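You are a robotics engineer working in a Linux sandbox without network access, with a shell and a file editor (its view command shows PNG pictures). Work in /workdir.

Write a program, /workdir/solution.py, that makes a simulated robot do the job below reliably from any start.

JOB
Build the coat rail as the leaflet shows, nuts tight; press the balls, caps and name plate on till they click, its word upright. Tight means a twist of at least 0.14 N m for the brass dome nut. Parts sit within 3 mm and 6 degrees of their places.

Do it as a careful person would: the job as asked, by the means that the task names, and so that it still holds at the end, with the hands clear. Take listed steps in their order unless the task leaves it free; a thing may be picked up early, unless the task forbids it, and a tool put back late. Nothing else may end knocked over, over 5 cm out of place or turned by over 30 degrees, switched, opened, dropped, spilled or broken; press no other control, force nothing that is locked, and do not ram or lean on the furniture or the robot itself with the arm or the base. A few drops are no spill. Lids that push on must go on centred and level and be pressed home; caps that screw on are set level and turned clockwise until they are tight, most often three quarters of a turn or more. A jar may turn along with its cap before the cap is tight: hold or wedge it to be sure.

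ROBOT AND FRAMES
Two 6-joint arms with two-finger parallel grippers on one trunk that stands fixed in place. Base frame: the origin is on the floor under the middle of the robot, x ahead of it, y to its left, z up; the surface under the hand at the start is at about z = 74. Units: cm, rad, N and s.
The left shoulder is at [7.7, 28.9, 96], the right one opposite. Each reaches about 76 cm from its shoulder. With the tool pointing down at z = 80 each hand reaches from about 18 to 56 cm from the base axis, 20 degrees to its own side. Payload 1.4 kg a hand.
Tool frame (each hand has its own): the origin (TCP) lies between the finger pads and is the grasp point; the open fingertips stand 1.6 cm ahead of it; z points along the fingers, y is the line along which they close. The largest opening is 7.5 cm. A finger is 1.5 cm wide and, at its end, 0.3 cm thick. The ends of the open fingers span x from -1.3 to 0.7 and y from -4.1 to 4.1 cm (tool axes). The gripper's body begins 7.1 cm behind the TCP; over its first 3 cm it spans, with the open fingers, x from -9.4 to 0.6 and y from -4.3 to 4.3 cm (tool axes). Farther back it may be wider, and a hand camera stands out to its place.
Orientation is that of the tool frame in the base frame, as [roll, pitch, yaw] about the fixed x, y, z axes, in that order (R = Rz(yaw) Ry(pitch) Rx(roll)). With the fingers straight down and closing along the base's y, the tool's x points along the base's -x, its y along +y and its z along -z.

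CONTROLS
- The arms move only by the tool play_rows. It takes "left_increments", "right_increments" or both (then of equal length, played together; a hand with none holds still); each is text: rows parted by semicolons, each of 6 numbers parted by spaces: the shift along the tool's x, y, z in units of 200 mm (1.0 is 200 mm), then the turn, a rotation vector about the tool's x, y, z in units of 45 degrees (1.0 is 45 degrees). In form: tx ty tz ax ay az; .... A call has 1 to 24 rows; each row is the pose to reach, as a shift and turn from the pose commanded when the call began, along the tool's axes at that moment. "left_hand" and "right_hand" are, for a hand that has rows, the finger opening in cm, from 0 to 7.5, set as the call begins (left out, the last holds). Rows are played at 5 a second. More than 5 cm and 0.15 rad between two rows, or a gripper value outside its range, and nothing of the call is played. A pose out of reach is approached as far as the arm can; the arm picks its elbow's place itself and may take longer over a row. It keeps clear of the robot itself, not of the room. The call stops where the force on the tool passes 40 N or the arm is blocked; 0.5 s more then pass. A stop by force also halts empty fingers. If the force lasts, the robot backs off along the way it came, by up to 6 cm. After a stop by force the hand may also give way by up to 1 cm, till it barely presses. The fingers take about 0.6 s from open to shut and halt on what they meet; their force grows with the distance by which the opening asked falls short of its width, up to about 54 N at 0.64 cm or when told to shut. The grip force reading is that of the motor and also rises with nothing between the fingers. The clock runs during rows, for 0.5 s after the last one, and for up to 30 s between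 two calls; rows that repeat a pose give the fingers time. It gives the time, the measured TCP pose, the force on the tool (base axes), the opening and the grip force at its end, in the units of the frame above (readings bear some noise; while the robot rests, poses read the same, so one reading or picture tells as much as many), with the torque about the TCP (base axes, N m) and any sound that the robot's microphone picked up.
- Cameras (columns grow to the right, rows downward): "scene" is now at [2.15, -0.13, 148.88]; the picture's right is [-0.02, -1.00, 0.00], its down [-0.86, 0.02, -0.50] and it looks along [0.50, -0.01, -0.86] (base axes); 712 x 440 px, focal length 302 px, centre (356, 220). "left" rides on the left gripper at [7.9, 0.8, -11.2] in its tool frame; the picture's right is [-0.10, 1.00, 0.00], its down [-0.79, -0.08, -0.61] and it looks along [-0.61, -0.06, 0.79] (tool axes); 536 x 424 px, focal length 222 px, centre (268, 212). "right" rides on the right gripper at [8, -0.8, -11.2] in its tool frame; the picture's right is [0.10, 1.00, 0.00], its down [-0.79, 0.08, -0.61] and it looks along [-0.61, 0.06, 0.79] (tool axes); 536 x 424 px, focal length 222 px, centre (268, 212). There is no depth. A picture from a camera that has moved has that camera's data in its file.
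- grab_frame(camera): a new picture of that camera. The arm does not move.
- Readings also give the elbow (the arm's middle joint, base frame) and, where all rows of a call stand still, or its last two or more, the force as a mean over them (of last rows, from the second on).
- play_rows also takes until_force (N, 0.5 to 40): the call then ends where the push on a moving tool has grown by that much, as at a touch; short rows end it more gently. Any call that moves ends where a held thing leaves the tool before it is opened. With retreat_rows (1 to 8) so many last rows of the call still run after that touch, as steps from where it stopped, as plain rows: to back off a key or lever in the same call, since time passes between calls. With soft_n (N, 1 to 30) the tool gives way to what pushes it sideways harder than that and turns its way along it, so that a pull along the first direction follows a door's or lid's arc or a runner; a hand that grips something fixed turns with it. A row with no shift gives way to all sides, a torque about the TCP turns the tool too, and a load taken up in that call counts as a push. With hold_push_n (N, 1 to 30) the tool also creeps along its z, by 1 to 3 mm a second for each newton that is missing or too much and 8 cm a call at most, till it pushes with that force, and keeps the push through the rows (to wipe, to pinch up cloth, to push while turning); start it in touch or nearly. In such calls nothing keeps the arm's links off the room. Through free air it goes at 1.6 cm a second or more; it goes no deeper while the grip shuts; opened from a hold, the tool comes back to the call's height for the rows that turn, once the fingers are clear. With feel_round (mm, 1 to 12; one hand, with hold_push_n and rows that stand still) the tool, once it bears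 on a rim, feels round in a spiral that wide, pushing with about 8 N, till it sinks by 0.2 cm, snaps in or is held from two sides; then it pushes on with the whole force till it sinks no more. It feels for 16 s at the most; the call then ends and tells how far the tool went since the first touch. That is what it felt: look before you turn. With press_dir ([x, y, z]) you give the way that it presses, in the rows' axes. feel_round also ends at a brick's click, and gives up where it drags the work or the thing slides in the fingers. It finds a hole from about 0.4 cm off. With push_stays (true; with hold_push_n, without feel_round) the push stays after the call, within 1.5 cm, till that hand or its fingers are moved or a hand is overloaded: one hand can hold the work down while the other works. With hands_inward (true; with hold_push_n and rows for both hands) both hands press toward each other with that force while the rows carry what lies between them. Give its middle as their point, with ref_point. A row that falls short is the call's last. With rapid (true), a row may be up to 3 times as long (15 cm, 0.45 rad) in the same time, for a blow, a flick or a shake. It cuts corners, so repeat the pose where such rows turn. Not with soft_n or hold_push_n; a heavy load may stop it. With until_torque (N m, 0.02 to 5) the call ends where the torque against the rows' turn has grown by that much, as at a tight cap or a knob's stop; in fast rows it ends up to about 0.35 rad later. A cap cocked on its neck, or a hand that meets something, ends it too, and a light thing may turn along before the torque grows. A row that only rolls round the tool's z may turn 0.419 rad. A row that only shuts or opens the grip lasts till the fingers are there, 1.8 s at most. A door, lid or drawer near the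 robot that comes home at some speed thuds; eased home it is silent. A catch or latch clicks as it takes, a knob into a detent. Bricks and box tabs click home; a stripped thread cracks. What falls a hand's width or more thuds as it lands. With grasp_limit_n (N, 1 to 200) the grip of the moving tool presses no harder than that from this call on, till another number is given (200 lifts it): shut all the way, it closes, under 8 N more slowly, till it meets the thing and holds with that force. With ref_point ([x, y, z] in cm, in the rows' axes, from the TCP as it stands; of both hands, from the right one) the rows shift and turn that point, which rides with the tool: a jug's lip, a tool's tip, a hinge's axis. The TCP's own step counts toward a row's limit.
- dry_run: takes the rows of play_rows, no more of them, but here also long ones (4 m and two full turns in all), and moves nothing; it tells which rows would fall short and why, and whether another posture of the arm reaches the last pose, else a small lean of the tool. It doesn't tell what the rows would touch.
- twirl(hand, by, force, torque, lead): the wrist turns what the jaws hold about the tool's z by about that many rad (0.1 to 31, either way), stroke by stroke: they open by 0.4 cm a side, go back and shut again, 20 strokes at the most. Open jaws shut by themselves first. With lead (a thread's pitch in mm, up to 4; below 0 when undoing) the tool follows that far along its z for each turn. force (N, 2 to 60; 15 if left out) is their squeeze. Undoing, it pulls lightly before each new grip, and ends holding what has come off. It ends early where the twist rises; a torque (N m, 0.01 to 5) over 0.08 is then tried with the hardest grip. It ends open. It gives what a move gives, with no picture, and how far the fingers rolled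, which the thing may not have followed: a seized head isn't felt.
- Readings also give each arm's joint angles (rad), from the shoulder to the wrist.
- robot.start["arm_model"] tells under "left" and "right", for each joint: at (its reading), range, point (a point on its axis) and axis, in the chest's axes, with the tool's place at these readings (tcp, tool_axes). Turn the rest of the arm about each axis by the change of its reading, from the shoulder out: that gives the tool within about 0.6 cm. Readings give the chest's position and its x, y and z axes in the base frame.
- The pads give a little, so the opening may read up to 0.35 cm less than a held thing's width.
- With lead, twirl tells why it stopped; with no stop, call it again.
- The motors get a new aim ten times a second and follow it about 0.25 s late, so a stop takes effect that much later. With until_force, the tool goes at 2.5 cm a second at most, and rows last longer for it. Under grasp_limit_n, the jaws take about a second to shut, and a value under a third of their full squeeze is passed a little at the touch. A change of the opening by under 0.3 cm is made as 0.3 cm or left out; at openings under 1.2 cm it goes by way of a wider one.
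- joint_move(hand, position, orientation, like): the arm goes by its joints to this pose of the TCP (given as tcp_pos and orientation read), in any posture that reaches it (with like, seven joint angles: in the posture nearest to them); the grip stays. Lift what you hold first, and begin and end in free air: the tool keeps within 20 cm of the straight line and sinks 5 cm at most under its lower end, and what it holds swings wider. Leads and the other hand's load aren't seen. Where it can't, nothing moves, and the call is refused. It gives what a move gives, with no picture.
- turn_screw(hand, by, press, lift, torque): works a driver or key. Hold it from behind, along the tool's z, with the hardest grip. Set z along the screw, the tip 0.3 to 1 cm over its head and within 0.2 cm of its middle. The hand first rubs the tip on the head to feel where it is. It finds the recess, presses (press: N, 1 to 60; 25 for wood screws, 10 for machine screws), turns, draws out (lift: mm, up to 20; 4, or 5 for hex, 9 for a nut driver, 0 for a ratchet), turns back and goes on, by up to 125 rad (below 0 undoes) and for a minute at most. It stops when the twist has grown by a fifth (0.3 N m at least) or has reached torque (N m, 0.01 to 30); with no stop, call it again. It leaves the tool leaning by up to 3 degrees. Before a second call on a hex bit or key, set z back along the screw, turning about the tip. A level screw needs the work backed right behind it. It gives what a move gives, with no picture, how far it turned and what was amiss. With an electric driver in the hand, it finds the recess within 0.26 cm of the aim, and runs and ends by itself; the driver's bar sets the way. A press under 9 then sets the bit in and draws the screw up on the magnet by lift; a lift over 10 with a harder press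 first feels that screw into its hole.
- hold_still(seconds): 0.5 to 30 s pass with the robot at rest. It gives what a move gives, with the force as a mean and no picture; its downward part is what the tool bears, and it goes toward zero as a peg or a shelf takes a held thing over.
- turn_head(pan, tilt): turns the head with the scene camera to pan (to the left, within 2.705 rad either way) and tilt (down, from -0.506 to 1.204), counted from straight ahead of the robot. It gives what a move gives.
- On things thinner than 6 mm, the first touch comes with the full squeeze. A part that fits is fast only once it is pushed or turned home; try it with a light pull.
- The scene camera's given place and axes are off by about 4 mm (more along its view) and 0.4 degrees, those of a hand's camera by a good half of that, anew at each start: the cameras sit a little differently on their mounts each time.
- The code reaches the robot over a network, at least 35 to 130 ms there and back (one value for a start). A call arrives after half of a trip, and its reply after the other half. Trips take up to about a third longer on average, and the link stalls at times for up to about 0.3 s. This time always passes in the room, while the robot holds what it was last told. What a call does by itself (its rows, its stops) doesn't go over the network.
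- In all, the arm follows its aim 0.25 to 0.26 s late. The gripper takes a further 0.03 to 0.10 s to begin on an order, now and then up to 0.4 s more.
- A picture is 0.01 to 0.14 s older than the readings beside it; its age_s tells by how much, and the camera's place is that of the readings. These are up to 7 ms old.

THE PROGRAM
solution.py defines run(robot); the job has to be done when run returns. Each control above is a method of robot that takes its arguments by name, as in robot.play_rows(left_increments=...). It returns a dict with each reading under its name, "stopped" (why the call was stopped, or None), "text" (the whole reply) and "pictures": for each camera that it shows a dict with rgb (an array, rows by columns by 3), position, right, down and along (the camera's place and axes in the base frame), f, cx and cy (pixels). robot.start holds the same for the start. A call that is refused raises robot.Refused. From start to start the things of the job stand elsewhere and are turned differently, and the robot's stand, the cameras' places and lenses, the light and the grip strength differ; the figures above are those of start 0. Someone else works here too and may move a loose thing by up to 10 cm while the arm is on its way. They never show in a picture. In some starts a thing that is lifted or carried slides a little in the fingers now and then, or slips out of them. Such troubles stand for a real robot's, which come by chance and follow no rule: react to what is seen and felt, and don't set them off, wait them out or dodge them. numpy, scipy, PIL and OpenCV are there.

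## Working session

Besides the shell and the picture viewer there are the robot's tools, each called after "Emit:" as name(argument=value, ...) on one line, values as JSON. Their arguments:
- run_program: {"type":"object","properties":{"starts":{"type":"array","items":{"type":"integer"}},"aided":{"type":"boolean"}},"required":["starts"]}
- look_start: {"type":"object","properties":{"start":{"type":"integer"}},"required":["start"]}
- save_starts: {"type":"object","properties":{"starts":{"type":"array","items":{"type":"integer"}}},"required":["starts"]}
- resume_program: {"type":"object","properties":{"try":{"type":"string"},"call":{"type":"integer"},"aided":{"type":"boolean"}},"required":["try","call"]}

Start 0 reads:
clock: 0.0
left_tcp_pos: [32.1, 9.16, 96.64]
left_orientation: [-3.136, 0.002, 3.14]
left_contact_force: [0.1, -0.4, -0.1]
left_torque: [0.04, 0.0, 0.01]
left_finger_gap: 7.49
left_grasp_force: 0.0
left_joint angles: [0.599, 0.374, 0.0, 1.433, 1.33, 1.567, 0.597]
left_elbow: [15.6, 23.4, 120.58]
right_tcp_pos: [30.93, -12.23, 96.64]
right_orientation: [-3.142, -0.007, -3.138]
right_contact_force: [0.4, -0.5, -1.0]
right_torque: [-0.01, -0.03, 0.01]
right_finger_gap: 7.49
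right_grasp_force: 0.0
right_joint angles: [0.545, 0.278, 0.0, 1.562, 1.307, 1.569, 0.541]
right_elbow: [13.9, -25.19, 121.41]
chest position: [0.01, -0.01, 95.99]
chest axes: [[1.0, -0.0002, 0.0], [0.0002, 1.0, 0.0], [0.0, 0.0, 1.0]]
head pan, tilt: [-0.019, 1.044]
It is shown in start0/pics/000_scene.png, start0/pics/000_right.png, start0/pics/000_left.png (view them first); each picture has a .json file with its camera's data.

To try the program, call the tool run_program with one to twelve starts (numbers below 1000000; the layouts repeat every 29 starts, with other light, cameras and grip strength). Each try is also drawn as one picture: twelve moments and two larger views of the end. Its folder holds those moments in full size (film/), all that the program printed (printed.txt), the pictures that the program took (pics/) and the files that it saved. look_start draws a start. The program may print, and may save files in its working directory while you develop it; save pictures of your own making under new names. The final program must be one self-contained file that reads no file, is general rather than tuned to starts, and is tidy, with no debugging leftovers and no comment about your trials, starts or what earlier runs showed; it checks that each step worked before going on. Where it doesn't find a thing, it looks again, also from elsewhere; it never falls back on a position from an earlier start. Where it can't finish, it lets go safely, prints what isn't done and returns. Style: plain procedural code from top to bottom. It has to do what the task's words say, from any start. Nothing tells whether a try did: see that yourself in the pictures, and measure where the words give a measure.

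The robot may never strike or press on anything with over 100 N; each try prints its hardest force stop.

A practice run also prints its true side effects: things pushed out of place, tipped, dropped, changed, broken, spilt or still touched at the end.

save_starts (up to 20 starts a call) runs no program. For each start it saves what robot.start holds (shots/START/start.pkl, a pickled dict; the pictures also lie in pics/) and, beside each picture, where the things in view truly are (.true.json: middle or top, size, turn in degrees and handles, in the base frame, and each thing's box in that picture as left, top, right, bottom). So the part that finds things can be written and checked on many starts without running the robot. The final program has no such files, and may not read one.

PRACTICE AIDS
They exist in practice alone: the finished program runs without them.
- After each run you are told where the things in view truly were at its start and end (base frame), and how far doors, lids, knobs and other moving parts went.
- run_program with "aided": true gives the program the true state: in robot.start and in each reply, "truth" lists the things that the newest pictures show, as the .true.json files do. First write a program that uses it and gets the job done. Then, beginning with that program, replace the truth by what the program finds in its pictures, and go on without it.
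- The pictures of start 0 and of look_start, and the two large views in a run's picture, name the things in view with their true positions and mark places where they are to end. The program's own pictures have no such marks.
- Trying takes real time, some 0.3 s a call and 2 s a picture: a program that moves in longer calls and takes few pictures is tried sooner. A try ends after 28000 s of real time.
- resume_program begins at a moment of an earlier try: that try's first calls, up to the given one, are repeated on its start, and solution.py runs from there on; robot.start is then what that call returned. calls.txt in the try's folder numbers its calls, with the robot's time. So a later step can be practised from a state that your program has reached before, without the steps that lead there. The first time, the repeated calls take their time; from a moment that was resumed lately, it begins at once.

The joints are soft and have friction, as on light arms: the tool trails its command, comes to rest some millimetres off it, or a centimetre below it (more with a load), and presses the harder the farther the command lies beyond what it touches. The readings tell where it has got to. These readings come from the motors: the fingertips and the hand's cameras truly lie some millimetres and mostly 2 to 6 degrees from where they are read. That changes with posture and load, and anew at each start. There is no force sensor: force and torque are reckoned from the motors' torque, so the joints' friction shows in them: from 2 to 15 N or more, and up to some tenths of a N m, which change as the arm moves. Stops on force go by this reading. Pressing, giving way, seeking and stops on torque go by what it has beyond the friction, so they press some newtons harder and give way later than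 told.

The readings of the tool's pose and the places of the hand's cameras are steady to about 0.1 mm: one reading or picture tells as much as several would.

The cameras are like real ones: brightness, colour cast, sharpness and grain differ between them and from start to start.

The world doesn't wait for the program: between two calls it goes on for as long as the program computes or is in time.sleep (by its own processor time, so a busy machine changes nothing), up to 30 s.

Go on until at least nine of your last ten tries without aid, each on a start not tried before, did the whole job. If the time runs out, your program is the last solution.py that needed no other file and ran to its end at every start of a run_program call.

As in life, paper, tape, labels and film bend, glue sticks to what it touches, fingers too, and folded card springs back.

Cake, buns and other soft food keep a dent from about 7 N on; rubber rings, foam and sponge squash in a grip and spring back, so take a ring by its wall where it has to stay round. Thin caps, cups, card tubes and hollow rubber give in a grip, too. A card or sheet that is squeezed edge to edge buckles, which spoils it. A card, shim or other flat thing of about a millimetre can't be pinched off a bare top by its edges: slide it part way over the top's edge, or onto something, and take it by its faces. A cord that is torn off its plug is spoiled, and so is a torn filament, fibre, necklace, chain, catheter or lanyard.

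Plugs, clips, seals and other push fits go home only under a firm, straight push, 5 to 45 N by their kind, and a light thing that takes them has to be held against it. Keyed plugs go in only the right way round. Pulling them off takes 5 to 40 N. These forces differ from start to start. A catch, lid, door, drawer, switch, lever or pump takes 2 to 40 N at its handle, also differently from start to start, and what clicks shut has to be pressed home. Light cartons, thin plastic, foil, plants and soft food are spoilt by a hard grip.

```bash
cd /workdir; ls -laR . | head -50; nproc; free -g; python3 -c "import sys, numpy, scipy, cv2, PIL; print(sys.version, numpy.__version__, scipy.__version__, cv2.__version__, PIL.__version__)"; for f in start0/pics/*.json; do echo $f; cat $f; echo; done
```

```text
.:
total 16
drwxr-xr-x  4 agent agent 4096 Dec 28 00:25 .
drwxr-xr-x 22 root  root  4096 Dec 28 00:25 ..
drwxr-xr-x  2 agent agent 4096 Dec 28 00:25 pics
drwxr-xr-x  3 agent agent 4096 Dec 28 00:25 start0

./pics:
total 8
drwxr-xr-x 2 agent agent 4096 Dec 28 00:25 .
drwxr-xr-x 4 agent agent 4096 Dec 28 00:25 ..

./start0:
total 12
drwxr-xr-x 3 agent agent 4096 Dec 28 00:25 .
drwxr-xr-x 4 agent agent 4096 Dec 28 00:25 ..
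drwxr-xr-x 2 agent agent 4096 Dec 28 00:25 pics

./start0/pics:
total 1008
drwxr-xr-x 2 agent agent   4096 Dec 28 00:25 .
drwxr-xr-x 3 agent agent   4096 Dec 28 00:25 ..
-rw-r--r-- 1 agent agent    197 Jan  1  1970 000_left.json
-rw-r--r-- 1 agent agent 306870 Jan  1  1970 000_left.png
-rw-r--r-- 1 agent agent    196 Jan  1  1970 000_right.json
-rw-r--r-- 1 agent agent 292659 Jan  1  1970 000_right.png
-rw-r--r-- 1 agent agent    195 Jan  1  1970 000_scene.json
-rw-r--r-- 1 agent agent 405723 Jan  1  1970 000_scene.png
2
               total        used        free      shared  buff/cache   available
Mem:               3           0           3           0           0           3
Swap:              0           0           0
3.13.15 (main, Aug  5 2026, 12:25:43) [GCC 15.3.0] 2.3.5 1.16.1 4.12.0 12.3.0
start0/pics/000_left.json
{"position": [24.29, 10.07, 107.81], "right": [0.0999, 0.995, -0.0068], "down": [0.7862, -0.0747, 0.6135], "along": [0.6099, -0.0667, -0.7896], "f": 222.2, "cx": 268.0, "cy": 212.0, "age_s": 0.038}
start0/pics/000_right.json
{"position": [23.09, -13.14, 107.98], "right": [-0.1007, 0.9949, -0.002], "down": [0.7909, 0.0812, 0.6066], "along": [0.6036, 0.0595, -0.795], "f": 222.2, "cx": 268.0, "cy": 212.0, "age_s": 0.032}
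start0/pics/000_scene.json
{"position": [2.15, -0.13, 148.88], "right": [-0.0195, -0.9998, 0.0], "down": [-0.8639, 0.0169, -0.5034], "along": [0.5034, -0.0098, -0.864], "f": 301.9, "cx": 356.0, "cy": 220.0, "age_s": 0.051}
```

View /workdir/start0/pics/000_scene.png

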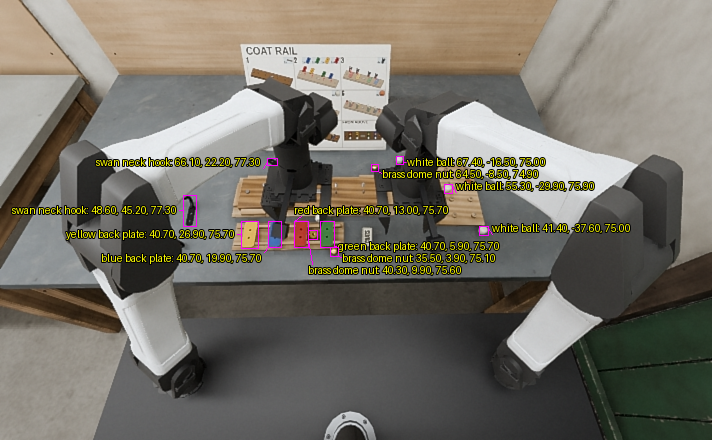

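View /workdir/start0/pics/000_right.png

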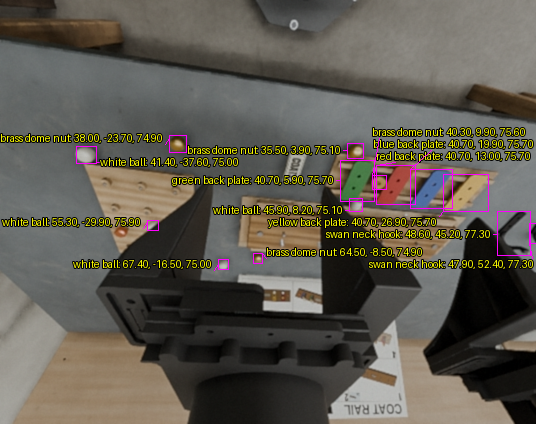

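View /workdir/start0/pics/000_left.png

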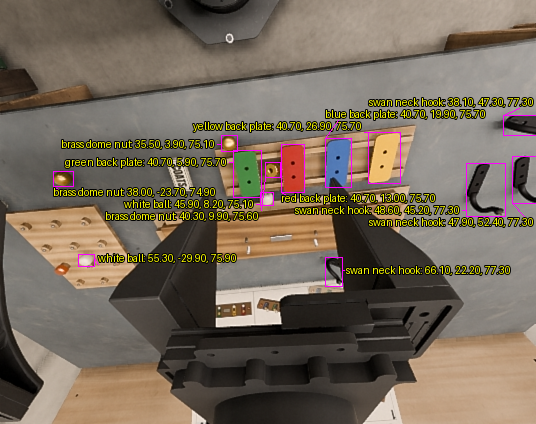

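Emit:
save_starts(starts=[0,1,2,3,4,5,6,7,8,9,10,11,12,13,14,15,16,17,18,19])

```text
shots/0: start.pkl, pics/000_scene.true.json, pics/000_right.true.json, pics/000_left.true.json
shots/1: start.pkl, pics/000_scene.true.json, pics/000_right.true.json, pics/000_left.true.json
shots/2: start.pkl, pics/000_scene.true.json, pics/000_right.true.json, pics/000_left.true.json
shots/3: start.pkl, pics/000_scene.true.json, pics/000_right.true.json, pics/000_left.true.json
shots/4: start.pkl, pics/000_scene.true.json, pics/000_right.true.json, pics/000_left.true.json
shots/5: start.pkl, pics/000_scene.true.json, pics/000_right.true.json, pics/000_left.true.json
shots/6: start.pkl, pics/000_scene.true.json, pics/000_right.true.json, pics/000_left.true.json
shots/7: start.pkl, pics/000_scene.true.json, pics/000_right.true.json, pics/000_left.true.json
shots/8: start.pkl, pics/000_scene.true.json, pics/000_right.true.json, pics/000_left.true.json
shots/9: start.pkl, pics/000_scene.true.json, pics/000_right.true.json, pics/000_left.true.json
shots/10: start.pkl, pics/000_scene.true.json, pics/000_right.true.json, pics/000_left.true.json
shots/11: start.pkl, pics/000_scene.true.json, pics/000_right.true.json, pics/000_left.true.json
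shots/12: start.pkl, pics/000_scene.true.json, pics/000_right.true.json, pics/000_left.true.json
shots/13: start.pkl, pics/000_scene.true.json, pics/000_right.true.json, pics/000_left.true.json
shots/14: start.pkl, pics/000_scene.true.json, pics/000_right.true.json, pics/000_left.true.json
shots/15: start.pkl, pics/000_scene.true.json, pics/000_right.true.json, pics/000_left.true.json
shots/16: start.pkl, pics/000_scene.true.json, pics/000_right.true.json, pics/000_left.true.json
shots/17: start.pkl, pics/000_scene.true.json, pics/000_right.true.json, pics/000_left.true.json
shots/18: start.pkl, pics/000_scene.true.json, pics/000_right.true.json, pics/000_left.true.json
shots/19: start.pkl, pics/000_scene.true.json, pics/000_right.true.json, pics/000_left.true.json
```

Emit:
look_start(start=1)

```text
clock: 0.0
left_tcp_pos: [32.92, 21.94, 100.33]
left_orientation: [3.14, 0.003, 3.14]
left_contact_force: [-0.6, -0.4, 0.1]
left_torque: [-0.02, -0.06, -0.03]
left_finger_gap: 7.49
left_grasp_force: 0.1
left_joint angles: [0.253, 0.199, 0.0, 1.513, 1.428, 1.573, 0.251]
left_elbow: [13.01, 28.19, 121.9]
right_tcp_pos: [27.47, -44.02, 99.2]
right_orientation: [-3.133, 0.002, 3.138]
right_contact_force: [-0.1, -1.1, -0.1]
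right_torque: [-0.03, 0.01, -0.02]
right_finger_gap: 7.49
right_grasp_force: 0.0
right_joint angles: [-0.494, 0.08, 0.0, 1.695, 1.361, 1.578, -0.49]
right_elbow: [9.61, -31.99, 122.3]
chest position: [0.0, 0.01, 96.01]
chest axes: [[1.0, -0.0002, 0.0], [0.0002, 1.0, 0.0], [0.0, 0.0, 1.0]]
head pan, tilt: [0.3, 1.145]
pictures: runs/002_start1/pics/000_scene.png, runs/002_start1/pics/000_right.png, runs/002_start1/pics/000_left.png
```

```bash
cd /workdir; ls -R shots/0; python3 -c "
import json
for c in ['scene','left','right']:
    d=json.load(open(f'shots/0/pics/000_{c}.true.json'))
    print(c, type(d))
    if isinstance(d,dict):
        for k,v in d.items(): 
            if isinstance(v,list):
                print(k)
                for x in v: print('   ',x)
            else: print(k,v)
    else:
        for x in d: print(x)
"; python3 -c "
import pickle
d=pickle.load(open('shots/0/start.pkl','rb'))
for k,v in d.items():
    if k!='pictures': print(k,':',v)
print({k:{kk:(vv if kk!='rgb' else vv.shape) for kk,vv in v.items()} for k,v in d['pictures'].items()})
"
```

```text
shots/0:
pics
start.pkl

shots/0/pics:
000_left.json
000_left.png
000_left.true.json
000_right.json
000_right.png
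000_right.true.json
000_scene.json
000_scene.png
000_scene.true.json
scene <class 'dict'>
time_s 0.0
things
    {'name': 'red back plate', 'centre': [40.7, 13.0, 75.7], 'size': [3.4, 7.8, 0.4], 'yaw': -90.0, 'tilt': 0, 'foot_top_z': [75.5, 75.9], 'box': [294, 221, 308, 247]}
    {'name': 'swan neck hook', 'centre': [48.6, 45.2, 77.3], 'size': [1.8, 8.4, 6.8], 'yaw': 95.0, 'tilt': 0, 'foot_top_z': [73.9, 80.7], 'box': [183, 195, 196, 226]}
    {'name': 'yellow back plate', 'centre': [40.7, 26.9, 75.7], 'size': [3.4, 7.8, 0.4], 'yaw': -90.0, 'tilt': 0, 'foot_top_z': [75.5, 75.9], 'box': [241, 221, 258, 248]}
    {'name': 'swan neck hook', 'centre': [66.1, 22.2, 77.3], 'size': [1.8, 8.4, 6.8], 'yaw': -37.0, 'tilt': 0, 'foot_top_z': [73.9, 80.7], 'box': [267, 158, 277, 165]}
    {'name': 'green back plate', 'centre': [40.7, 5.9, 75.7], 'size': [3.4, 7.8, 0.4], 'yaw': -90.0, 'tilt': 0, 'foot_top_z': [75.5, 75.9], 'box': [320, 221, 334, 247]}
    {'name': 'swan neck hook', 'centre': [47.9, 52.4, 77.3], 'size': [1.8, 8.4, 6.8], 'yaw': 115.0, 'tilt': 0, 'foot_top_z': [73.9, 80.7]}
    {'name': 'blue back plate', 'centre': [40.7, 19.9, 75.7], 'size': [3.4, 7.8, 0.4], 'yaw': -90.0, 'tilt': 0, 'foot_top_z': [75.5, 75.9], 'box': [268, 221, 281, 247]}
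    {'name': 'swan neck hook', 'centre': [38.1, 47.3, 77.3], 'size': [1.8, 8.4, 6.8], 'yaw': -8.0, 'tilt': 0, 'foot_top_z': [73.9, 80.7]}
    {'name': 'brass dome nut', 'centre': [35.5, 3.9, 75.1], 'size': [2.2, 2.2, 1.7], 'yaw': 83.0, 'tilt': 20, 'foot_top_z': [73.9, 76.4], 'box': [330, 247, 338, 256]}
    {'name': 'white ball', 'centre': [55.3, -29.9, 75.9], 'size': [2.2, 2.2, 2.0], 'yaw': 141.0, 'tilt': 0, 'foot_top_z': [74.9, 76.9], 'box': [444, 184, 452, 193]}
    {'name': 'brass dome nut', 'centre': [38.0, -23.7, 74.9], 'size': [2.2, 2.2, 1.7], 'yaw': -32.0, 'tilt': 0, 'foot_top_z': [74.0, 75.7]}
    {'name': 'white ball', 'centre': [41.4, -37.6, 75.0], 'size': [2.2, 2.2, 2.0], 'yaw': -2.0, 'tilt': 0, 'foot_top_z': [74.0, 76.0], 'box': [479, 226, 488, 235]}
    {'name': 'brass dome nut', 'centre': [64.5, -8.5, 74.9], 'size': [2.2, 2.2, 1.7], 'yaw': -35.0, 'tilt': 0, 'foot_top_z': [74.0, 75.7], 'box': [371, 164, 378, 171]}
    {'name': 'white ball', 'centre': [45.9, 8.2, 75.1], 'size': [2.2, 2.2, 2.0], 'yaw': -93.0, 'tilt': 90, 'foot_top_z': [73.7, 76.4]}
    {'name': 'brass dome nut', 'centre': [40.3, 9.9, 75.6], 'size': [2.2, 2.2, 1.7], 'yaw': 142.0, 'tilt': 147, 'foot_top_z': [74.1, 77.0], 'box': [308, 230, 317, 239]}
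    {'name': 'white ball', 'centre': [67.4, -16.5, 75.0], 'size': [2.2, 2.2, 2.0], 'yaw': -115.0, 'tilt': 0, 'foot_top_z': [74.0, 76.0], 'box': [396, 156, 403, 164]}
left <class 'dict'>
time_s 0.0
things
    {'name': 'red back plate', 'centre': [40.7, 13.0, 75.7], 'size': [3.4, 7.8, 0.4], 'yaw': -90.0, 'tilt': 0, 'foot_top_z': [75.5, 75.9], 'box': [281, 144, 304, 192]}
    {'name': 'swan neck hook', 'centre': [48.6, 45.2, 77.3], 'size': [1.8, 8.4, 6.8], 'yaw': 95.0, 'tilt': 0, 'foot_top_z': [73.9, 80.7], 'box': [466, 163, 505, 216]}
    {'name': 'yellow back plate', 'centre': [40.7, 26.9, 75.7], 'size': [3.4, 7.8, 0.4], 'yaw': -90.0, 'tilt': 0, 'foot_top_z': [75.5, 75.9], 'box': [368, 132, 400, 183]}
    {'name': 'swan neck hook', 'centre': [66.1, 22.2, 77.3], 'size': [1.8, 8.4, 6.8], 'yaw': -37.0, 'tilt': 0, 'foot_top_z': [73.9, 80.7], 'box': [325, 257, 342, 286]}
    {'name': 'green back plate', 'centre': [40.7, 5.9, 75.7], 'size': [3.4, 7.8, 0.4], 'yaw': -90.0, 'tilt': 0, 'foot_top_z': [75.5, 75.9], 'box': [233, 150, 261, 197]}
    {'name': 'swan neck hook', 'centre': [47.9, 52.4, 77.3], 'size': [1.8, 8.4, 6.8], 'yaw': 115.0, 'tilt': 0, 'foot_top_z': [73.9, 80.7], 'box': [512, 156, 536, 203]}
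    {'name': 'blue back plate', 'centre': [40.7, 19.9, 75.7], 'size': [3.4, 7.8, 0.4], 'yaw': -90.0, 'tilt': 0, 'foot_top_z': [75.5, 75.9], 'box': [325, 138, 351, 187]}
    {'name': 'swan neck hook', 'centre': [38.1, 47.3, 77.3], 'size': [1.8, 8.4, 6.8], 'yaw': -8.0, 'tilt': 0, 'foot_top_z': [73.9, 80.7], 'box': [503, 115, 536, 135]}
    {'name': 'brass dome nut', 'centre': [35.5, 3.9, 75.1], 'size': [2.2, 2.2, 1.7], 'yaw': 83.0, 'tilt': 20, 'foot_top_z': [73.9, 76.4], 'box': [221, 135, 237, 151]}
    {'name': 'white ball', 'centre': [55.3, -29.9, 75.9], 'size': [2.2, 2.2, 2.0], 'yaw': 141.0, 'tilt': 0, 'foot_top_z': [74.9, 76.9], 'box': [78, 254, 94, 266]}
    {'name': 'brass dome nut', 'centre': [38.0, -23.7, 74.9], 'size': [2.2, 2.2, 1.7], 'yaw': -32.0, 'tilt': 0, 'foot_top_z': [74.0, 75.7], 'box': [53, 171, 73, 186]}
    {'name': 'white ball', 'centre': [41.4, -37.6, 75.0], 'size': [2.2, 2.2, 2.0], 'yaw': -2.0, 'tilt': 0, 'foot_top_z': [74.0, 76.0]}
    {'name': 'brass dome nut', 'centre': [64.5, -8.5, 74.9], 'size': [2.2, 2.2, 1.7], 'yaw': -35.0, 'tilt': 0, 'foot_top_z': [74.0, 75.7]}
    {'name': 'white ball', 'centre': [45.9, 8.2, 75.1], 'size': [2.2, 2.2, 2.0], 'yaw': -93.0, 'tilt': 90, 'foot_top_z': [73.7, 76.4], 'box': [260, 192, 273, 205]}
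    {'name': 'brass dome nut', 'centre': [40.3, 9.9, 75.6], 'size': [2.2, 2.2, 1.7], 'yaw': 142.0, 'tilt': 147, 'foot_top_z': [74.1, 77.0], 'box': [265, 162, 280, 177]}
    {'name': 'white ball', 'centre': [67.4, -16.5, 75.0], 'size': [2.2, 2.2, 2.0], 'yaw': -115.0, 'tilt': 0, 'foot_top_z': [74.0, 76.0]}
right <class 'dict'>
time_s 0.0
things
    {'name': 'red back plate', 'centre': [40.7, 13.0, 75.7], 'size': [3.4, 7.8, 0.4], 'yaw': -90.0, 'tilt': 0, 'foot_top_z': [75.5, 75.9], 'box': [376, 165, 415, 204]}
    {'name': 'swan neck hook', 'centre': [48.6, 45.2, 77.3], 'size': [1.8, 8.4, 6.8], 'yaw': 95.0, 'tilt': 0, 'foot_top_z': [73.9, 80.7], 'box': [497, 211, 530, 255]}
    {'name': 'yellow back plate', 'centre': [40.7, 26.9, 75.7], 'size': [3.4, 7.8, 0.4], 'yaw': -90.0, 'tilt': 0, 'foot_top_z': [75.5, 75.9], 'box': [443, 174, 488, 211]}
    {'name': 'swan neck hook', 'centre': [66.1, 22.2, 77.3], 'size': [1.8, 8.4, 6.8], 'yaw': -37.0, 'tilt': 0, 'foot_top_z': [73.9, 80.7]}
    {'name': 'green back plate', 'centre': [40.7, 5.9, 75.7], 'size': [3.4, 7.8, 0.4], 'yaw': -90.0, 'tilt': 0, 'foot_top_z': [75.5, 75.9], 'box': [340, 160, 374, 201]}
    {'name': 'swan neck hook', 'centre': [47.9, 52.4, 77.3], 'size': [1.8, 8.4, 6.8], 'yaw': 115.0, 'tilt': 0, 'foot_top_z': [73.9, 80.7], 'box': [529, 223, 536, 243]}
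    {'name': 'blue back plate', 'centre': [40.7, 19.9, 75.7], 'size': [3.4, 7.8, 0.4], 'yaw': -90.0, 'tilt': 0, 'foot_top_z': [75.5, 75.9], 'box': [410, 169, 452, 208]}
    {'name': 'swan neck hook', 'centre': [38.1, 47.3, 77.3], 'size': [1.8, 8.4, 6.8], 'yaw': -8.0, 'tilt': 0, 'foot_top_z': [73.9, 80.7]}
    {'name': 'brass dome nut', 'centre': [35.5, 3.9, 75.1], 'size': [2.2, 2.2, 1.7], 'yaw': 83.0, 'tilt': 20, 'foot_top_z': [73.9, 76.4], 'box': [347, 143, 363, 158]}
    {'name': 'white ball', 'centre': [55.3, -29.9, 75.9], 'size': [2.2, 2.2, 2.0], 'yaw': 141.0, 'tilt': 0, 'foot_top_z': [74.9, 76.9], 'box': [147, 220, 158, 230]}
    {'name': 'brass dome nut', 'centre': [38.0, -23.7, 74.9], 'size': [2.2, 2.2, 1.7], 'yaw': -32.0, 'tilt': 0, 'foot_top_z': [74.0, 75.7], 'box': [169, 135, 186, 152]}
    {'name': 'white ball', 'centre': [41.4, -37.6, 75.0], 'size': [2.2, 2.2, 2.0], 'yaw': -2.0, 'tilt': 0, 'foot_top_z': [74.0, 76.0], 'box': [76, 146, 96, 163]}
    {'name': 'brass dome nut', 'centre': [64.5, -8.5, 74.9], 'size': [2.2, 2.2, 1.7], 'yaw': -35.0, 'tilt': 0, 'foot_top_z': [74.0, 75.7], 'box': [253, 253, 262, 263]}
    {'name': 'white ball', 'centre': [45.9, 8.2, 75.1], 'size': [2.2, 2.2, 2.0], 'yaw': -93.0, 'tilt': 90, 'foot_top_z': [73.7, 76.4], 'box': [349, 198, 362, 211]}
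    {'name': 'brass dome nut', 'centre': [40.3, 9.9, 75.6], 'size': [2.2, 2.2, 1.7], 'yaw': 142.0, 'tilt': 147, 'foot_top_z': [74.1, 77.0], 'box': [372, 175, 386, 189]}
    {'name': 'white ball', 'centre': [67.4, -16.5, 75.0], 'size': [2.2, 2.2, 2.0], 'yaw': -115.0, 'tilt': 0, 'foot_top_z': [74.0, 76.0], 'box': [218, 259, 228, 269]}
stopped : None
text : clock: 0.0
left_tcp_pos: [32.1, 9.16, 96.64]
left_orientation: [-3.136, 0.002, 3.14]
left_contact_force: [0.1, -0.4, -0.1]
left_torque: [0.04, 0.0, 0.01]
left_finger_gap: 7.49
left_grasp_force: 0.0
left_joint angles: [0.599, 0.374, 0.0, 1.433, 1.33, 1.567, 0.597]
left_elbow: [15.6, 23.4, 120.58]
right_tcp_pos: [30.93, -12.23, 96.64]
right_orientation: [-3.142, -0.007, -3.138]
right_contact_force: [0.4, -0.5, -1.0]
right_torque: [-0.01, -0.03, 0.01]
right_finger_gap: 7.49
right_grasp_force: 0.0
right_joint angles: [0.545, 0.278, 0.0, 1.562, 1.307, 1.569, 0.541]
right_elbow: [13.9, -25.19, 121.41]
chest position: [0.01, -0.01, 95.99]
chest axes: [[1.0, -0.0002, 0.0], [0.0002, 1.0, 0.0], [0.0, 0.0, 1.0]]
head pan, tilt: [-0.019, 1.044]
clock : 0.0
left_tcp_pos : [32.1, 9.16, 96.64]
left_orientation : [-3.136, 0.002, 3.14]
left_contact_force : [0.1, -0.4, -0.1]
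left_torque : [0.04, 0.0, 0.01]
left_finger_gap : 7.49
left_grasp_force : 0.0
left_joint angles : [0.599, 0.374, 0.0, 1.433, 1.33, 1.567, 0.597]
left_elbow : [15.6, 23.4, 120.58]
right_tcp_pos : [30.93, -12.23, 96.64]
right_orientation : [-3.142, -0.007, -3.138]
right_contact_force : [0.4, -0.5, -1.0]
right_torque : [-0.01, -0.03, 0.01]
right_finger_gap : 7.49
right_grasp_force : 0.0
right_joint angles : [0.545, 0.278, 0.0, 1.562, 1.307, 1.569, 0.541]
right_elbow : [13.9, -25.19, 121.41]
chest position : [0.01, -0.01, 95.99]
chest axes : [[1.0, -0.0002, 0.0], [0.0002, 1.0, 0.0], [0.0, 0.0, 1.0]]
head pan, tilt : [-0.019, 1.044]
arm_model : {'left': {'at': [0.59847, 0.37367, 0.0, 1.43344, 1.33046, 1.56731, 0.59603], 'range': [[-2.58309, 3.01942], [-1.53589, 2.05949], [0.0, 0.0], [0.03491, 3.05433], [-1.53589, 1.53589], [0.03491, 3.10669], [-2.05949, 2.05949]], 'point': [[6.0, 30.0, -4.09], [7.65, 28.87, 0.0], [7.65, 28.87, 0.0], [15.61, 23.44, 24.58], [36.46, 9.23, 24.67], [39.74, 6.99, 17.29], [36.48, 9.2, 13.74]], 'axis': [[0.0, 0.0, -1.0], [0.5633, 0.8262, 0.0], [0.0, 0.0, 0.0], [0.5633, 0.8262, 0.0], [0.5633, 0.8262, 0.0], [0.8262, -0.5633, 0.0039], [-0.0012, 0.0051, 1.0]], 'slides': [False, False, False, False, False, False, False], 'tcp': [32.1, 9.14, 0.64], 'tool_axes': [[-1.0, 0.0023, -0.0012], [0.0023, 1.0, -0.0051], [0.0012, -0.0051, -1.0]]}, 'right': {'at': [0.54384, 0.27786, 0.0, 1.5619, 1.30778, 1.56818, 0.54018], 'range': [[-2.58309, 3.01942], [-1.53589, 2.05949], [0.0, 0.0], [0.03491, 3.05433], [-1.53589, 1.53589], [0.03491, 3.10669], [-2.05949, 2.05949]], 'point': [[6.0, -30.0, -4.09], [7.71, -28.96, 0.0], [7.71, -28.96, 0.0], [13.91, -25.22, 25.39], [35.48, -12.17, 24.66], [38.83, -10.15, 17.24], [35.42, -12.2, 13.73]], 'axis': [[0.0, 0.0, 1.0], [-0.5174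, 0.8558, 0.0], [0.0, 0.0, 0.0], [-0.5174, 0.8558, 0.0], [-0.5174, 0.8558, 0.0], [-0.8558, -0.5174, 0.006], [-0.0064, -0.0009, -1.0]], 'slides': [False, False, False, False, False, False, False], 'tcp': [30.94, -12.23, 0.66], 'tool_axes': [[-1.0, -0.0036, 0.0065], [-0.0036, 1.0, -0.0008], [-0.0064, -0.0009, -1.0]]}}
{'scene': {'position': array([ 2.1500e+00, -1.3000e-01,  1.4888e+02]), 'right': array([-0.0195, -0.9998,  0.    ]), 'down': array([-0.8639,  0.0169, -0.5034]), 'along': array([ 0.5034, -0.0098, -0.864 ]), 'f': 301.9, 'cx': 356.0, 'cy': 220.0, 'age_s': 0.051, 'rgb': (440, 712, 3)}, 'right': {'position': array([ 23.09, -13.14, 107.98]), 'right': array([-0.1007,  0.9949, -0.002 ]), 'down': array([0.7909, 0.0812, 0.6066]), 'along': array([ 0.6036,  0.0595, -0.795 ]), 'f': 222.2, 'cx': 268.0, 'cy': 212.0, 'age_s': 0.032, 'rgb': (424, 536, 3)}, 'left': {'position': array([ 24.29,  10.07, 107.81]), 'right': array([ 0.0999,  0.995 , -0.0068]), 'down': array([ 0.7862, -0.0747,  0.6135]), 'along': array([ 0.6099, -0.0667, -0.7896]), 'f': 222.2, 'cx': 268.0, 'cy': 212.0, 'age_s': 0.038, 'rgb': (424, 536, 3)}}
```

View /workdir/runs/002_start1/pics/000_scene.png

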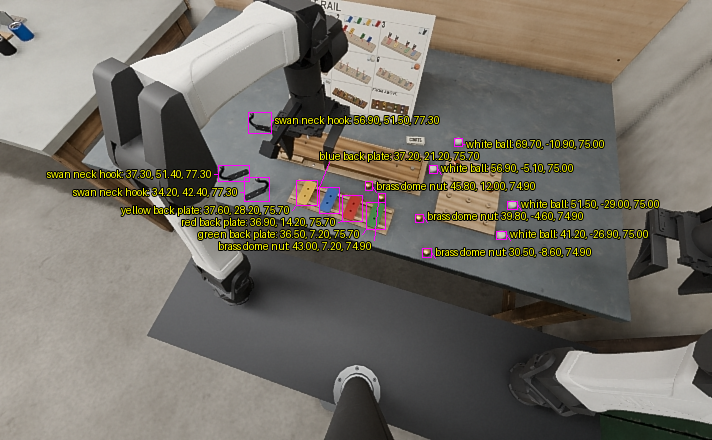

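```bash
cd /workdir; mkdir -p v; cat > /workdir/mont.py <<'E'
import pickle, numpy as np, cv2, sys
ims=[]
for s in range(20):
    d=pickle.load(open(f'shots/{s}/start.pkl','rb'))
    im=d['pictures']['scene']['rgb'][:,:,::-1].copy()
    cv2.putText(im,str(s),(10,30),0,1,(0,255,255),2)
    ims.append(im)
for k in range(0,20,4):
    m=np.vstack([np.hstack(ims[k:k+2]),np.hstack(ims[k+2:k+4])])
    cv2.imwrite(f'v/m{k}.png',m)
E
python3 mont.py; python3 - <<'E'
import pickle, numpy as np, cv2
d=pickle.load(open('/workdir/shots/0/start.pkl','rb'))
im=d['pictures']['scene']['rgb'][:,:,::-1]
cv2.imwrite('/workdir/v/a.png',cv2.resize(im[30:290,170:520],None,fx=4,fy=4,interpolation=cv2.INTER_CUBIC))
im=d['pictures']['left']['rgb'][:,:,::-1]
cv2.imwrite('/workdir/v/b.png',cv2.resize(im,None,fx=2.6,fy=2.6,interpolation=cv2.INTER_CUBIC))
E
```

```text
(no output)
```

View /workdir/v/a.png

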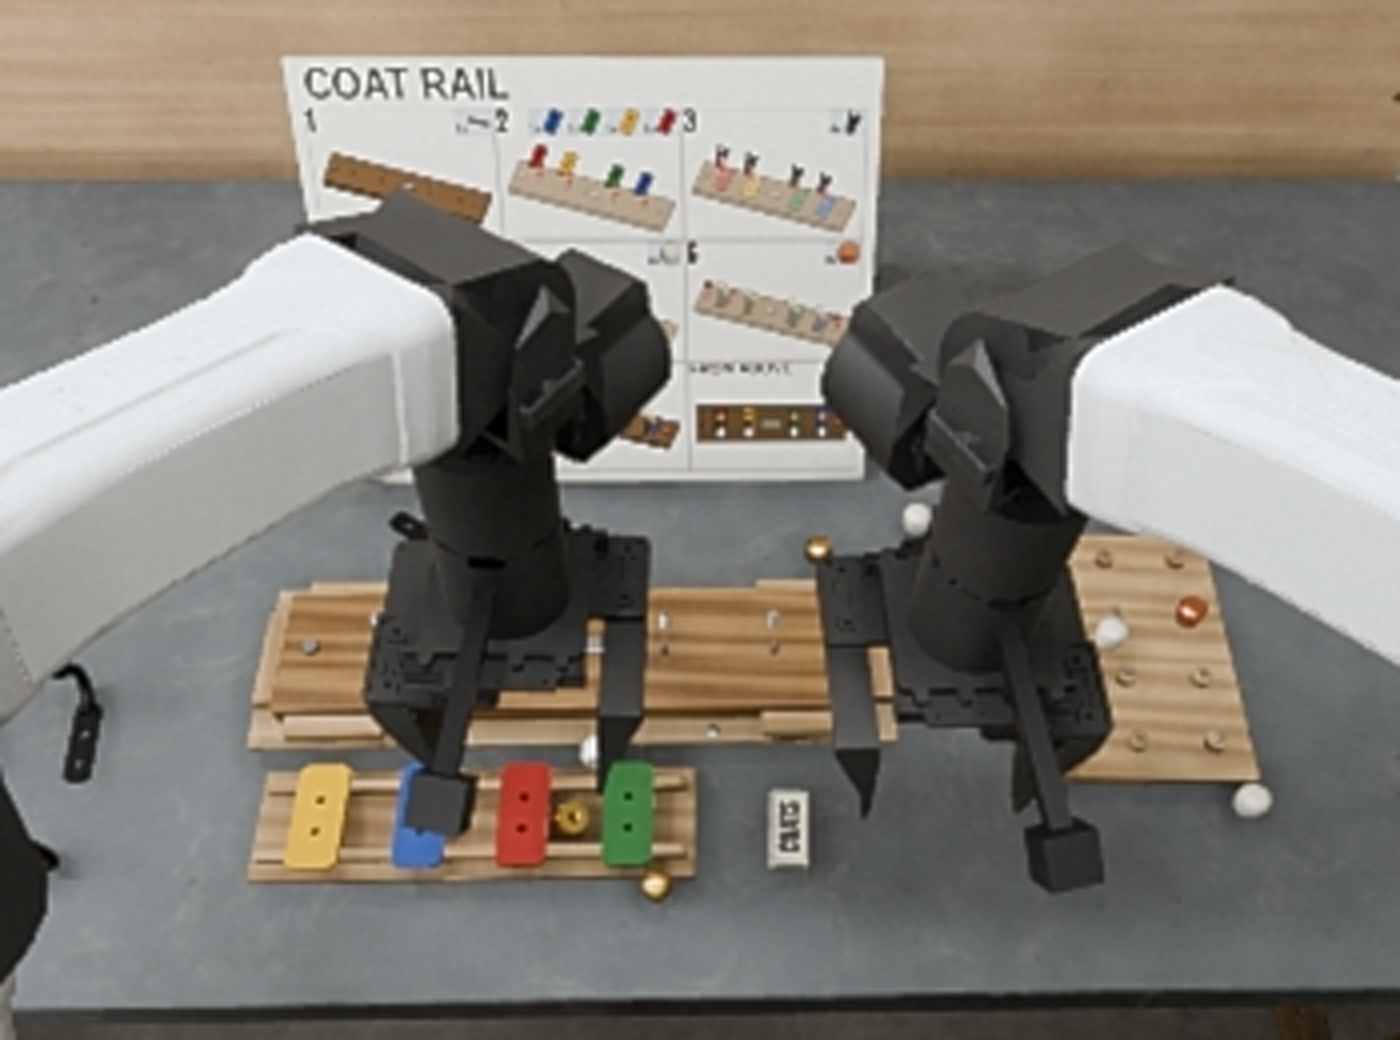

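View /workdir/v/b.png

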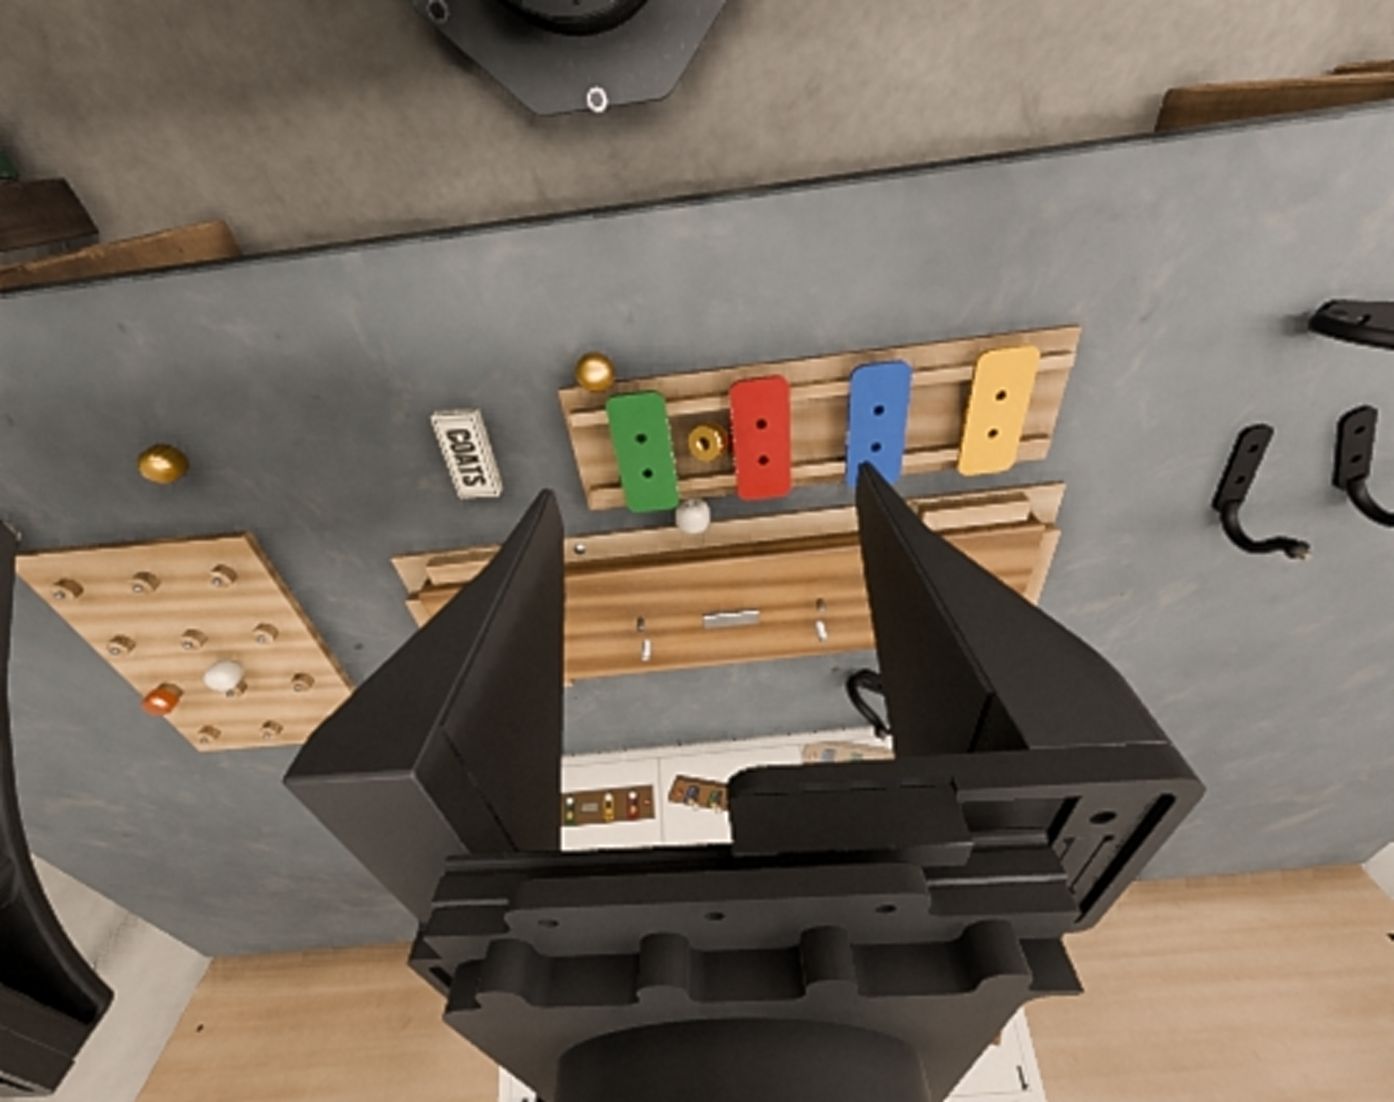

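View /workdir/v/m0.png

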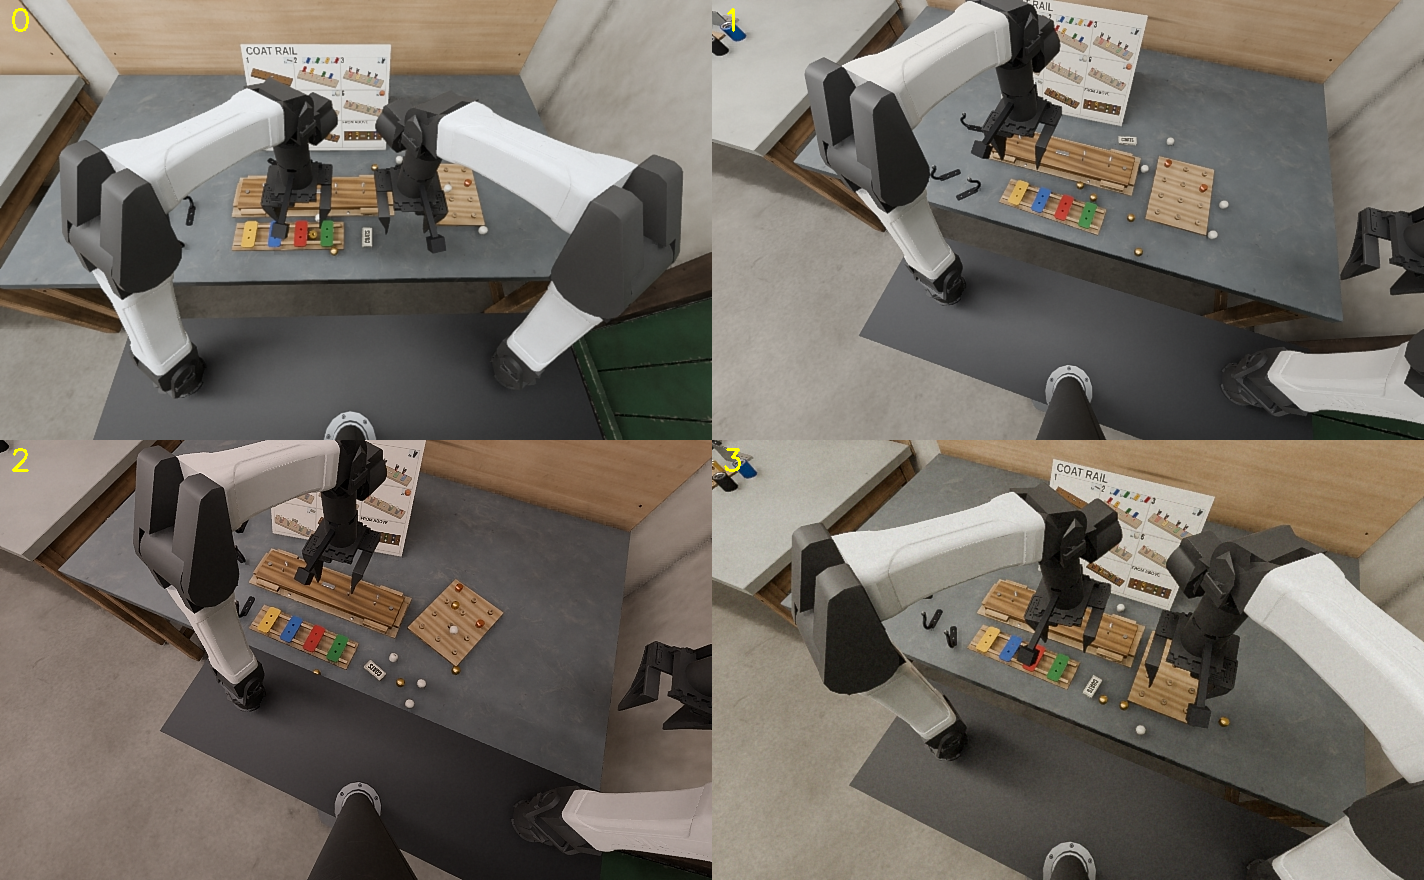

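Emit:
save_starts(starts=[20,21,22,23,24,25,26,27,28,29,30,31,58])

```text
shots/20: start.pkl, pics/000_scene.true.json, pics/000_right.true.json, pics/000_left.true.json
shots/21: start.pkl, pics/000_scene.true.json, pics/000_right.true.json, pics/000_left.true.json
shots/22: start.pkl, pics/000_scene.true.json, pics/000_right.true.json, pics/000_left.true.json
shots/23: start.pkl, pics/000_scene.true.json, pics/000_right.true.json, pics/000_left.true.json
shots/24: start.pkl, pics/000_scene.true.json, pics/000_right.true.json, pics/000_left.true.json
shots/25: start.pkl, pics/000_scene.true.json, pics/000_right.true.json, pics/000_left.true.json
shots/26: start.pkl, pics/000_scene.true.json, pics/000_right.true.json, pics/000_left.true.json
shots/27: start.pkl, pics/000_scene.true.json, pics/000_right.true.json, pics/000_left.true.json
shots/28: start.pkl, pics/000_scene.true.json, pics/000_right.true.json, pics/000_left.true.json
shots/29: start.pkl, pics/000_scene.true.json, pics/000_right.true.json, pics/000_left.true.json
shots/30: start.pkl, pics/000_scene.true.json, pics/000_right.true.json, pics/000_left.true.json
shots/31: start.pkl, pics/000_scene.true.json, pics/000_right.true.json, pics/000_left.true.json
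shots/58: start.pkl, pics/000_scene.true.json, pics/000_right.true.json, pics/000_left.true.json
```

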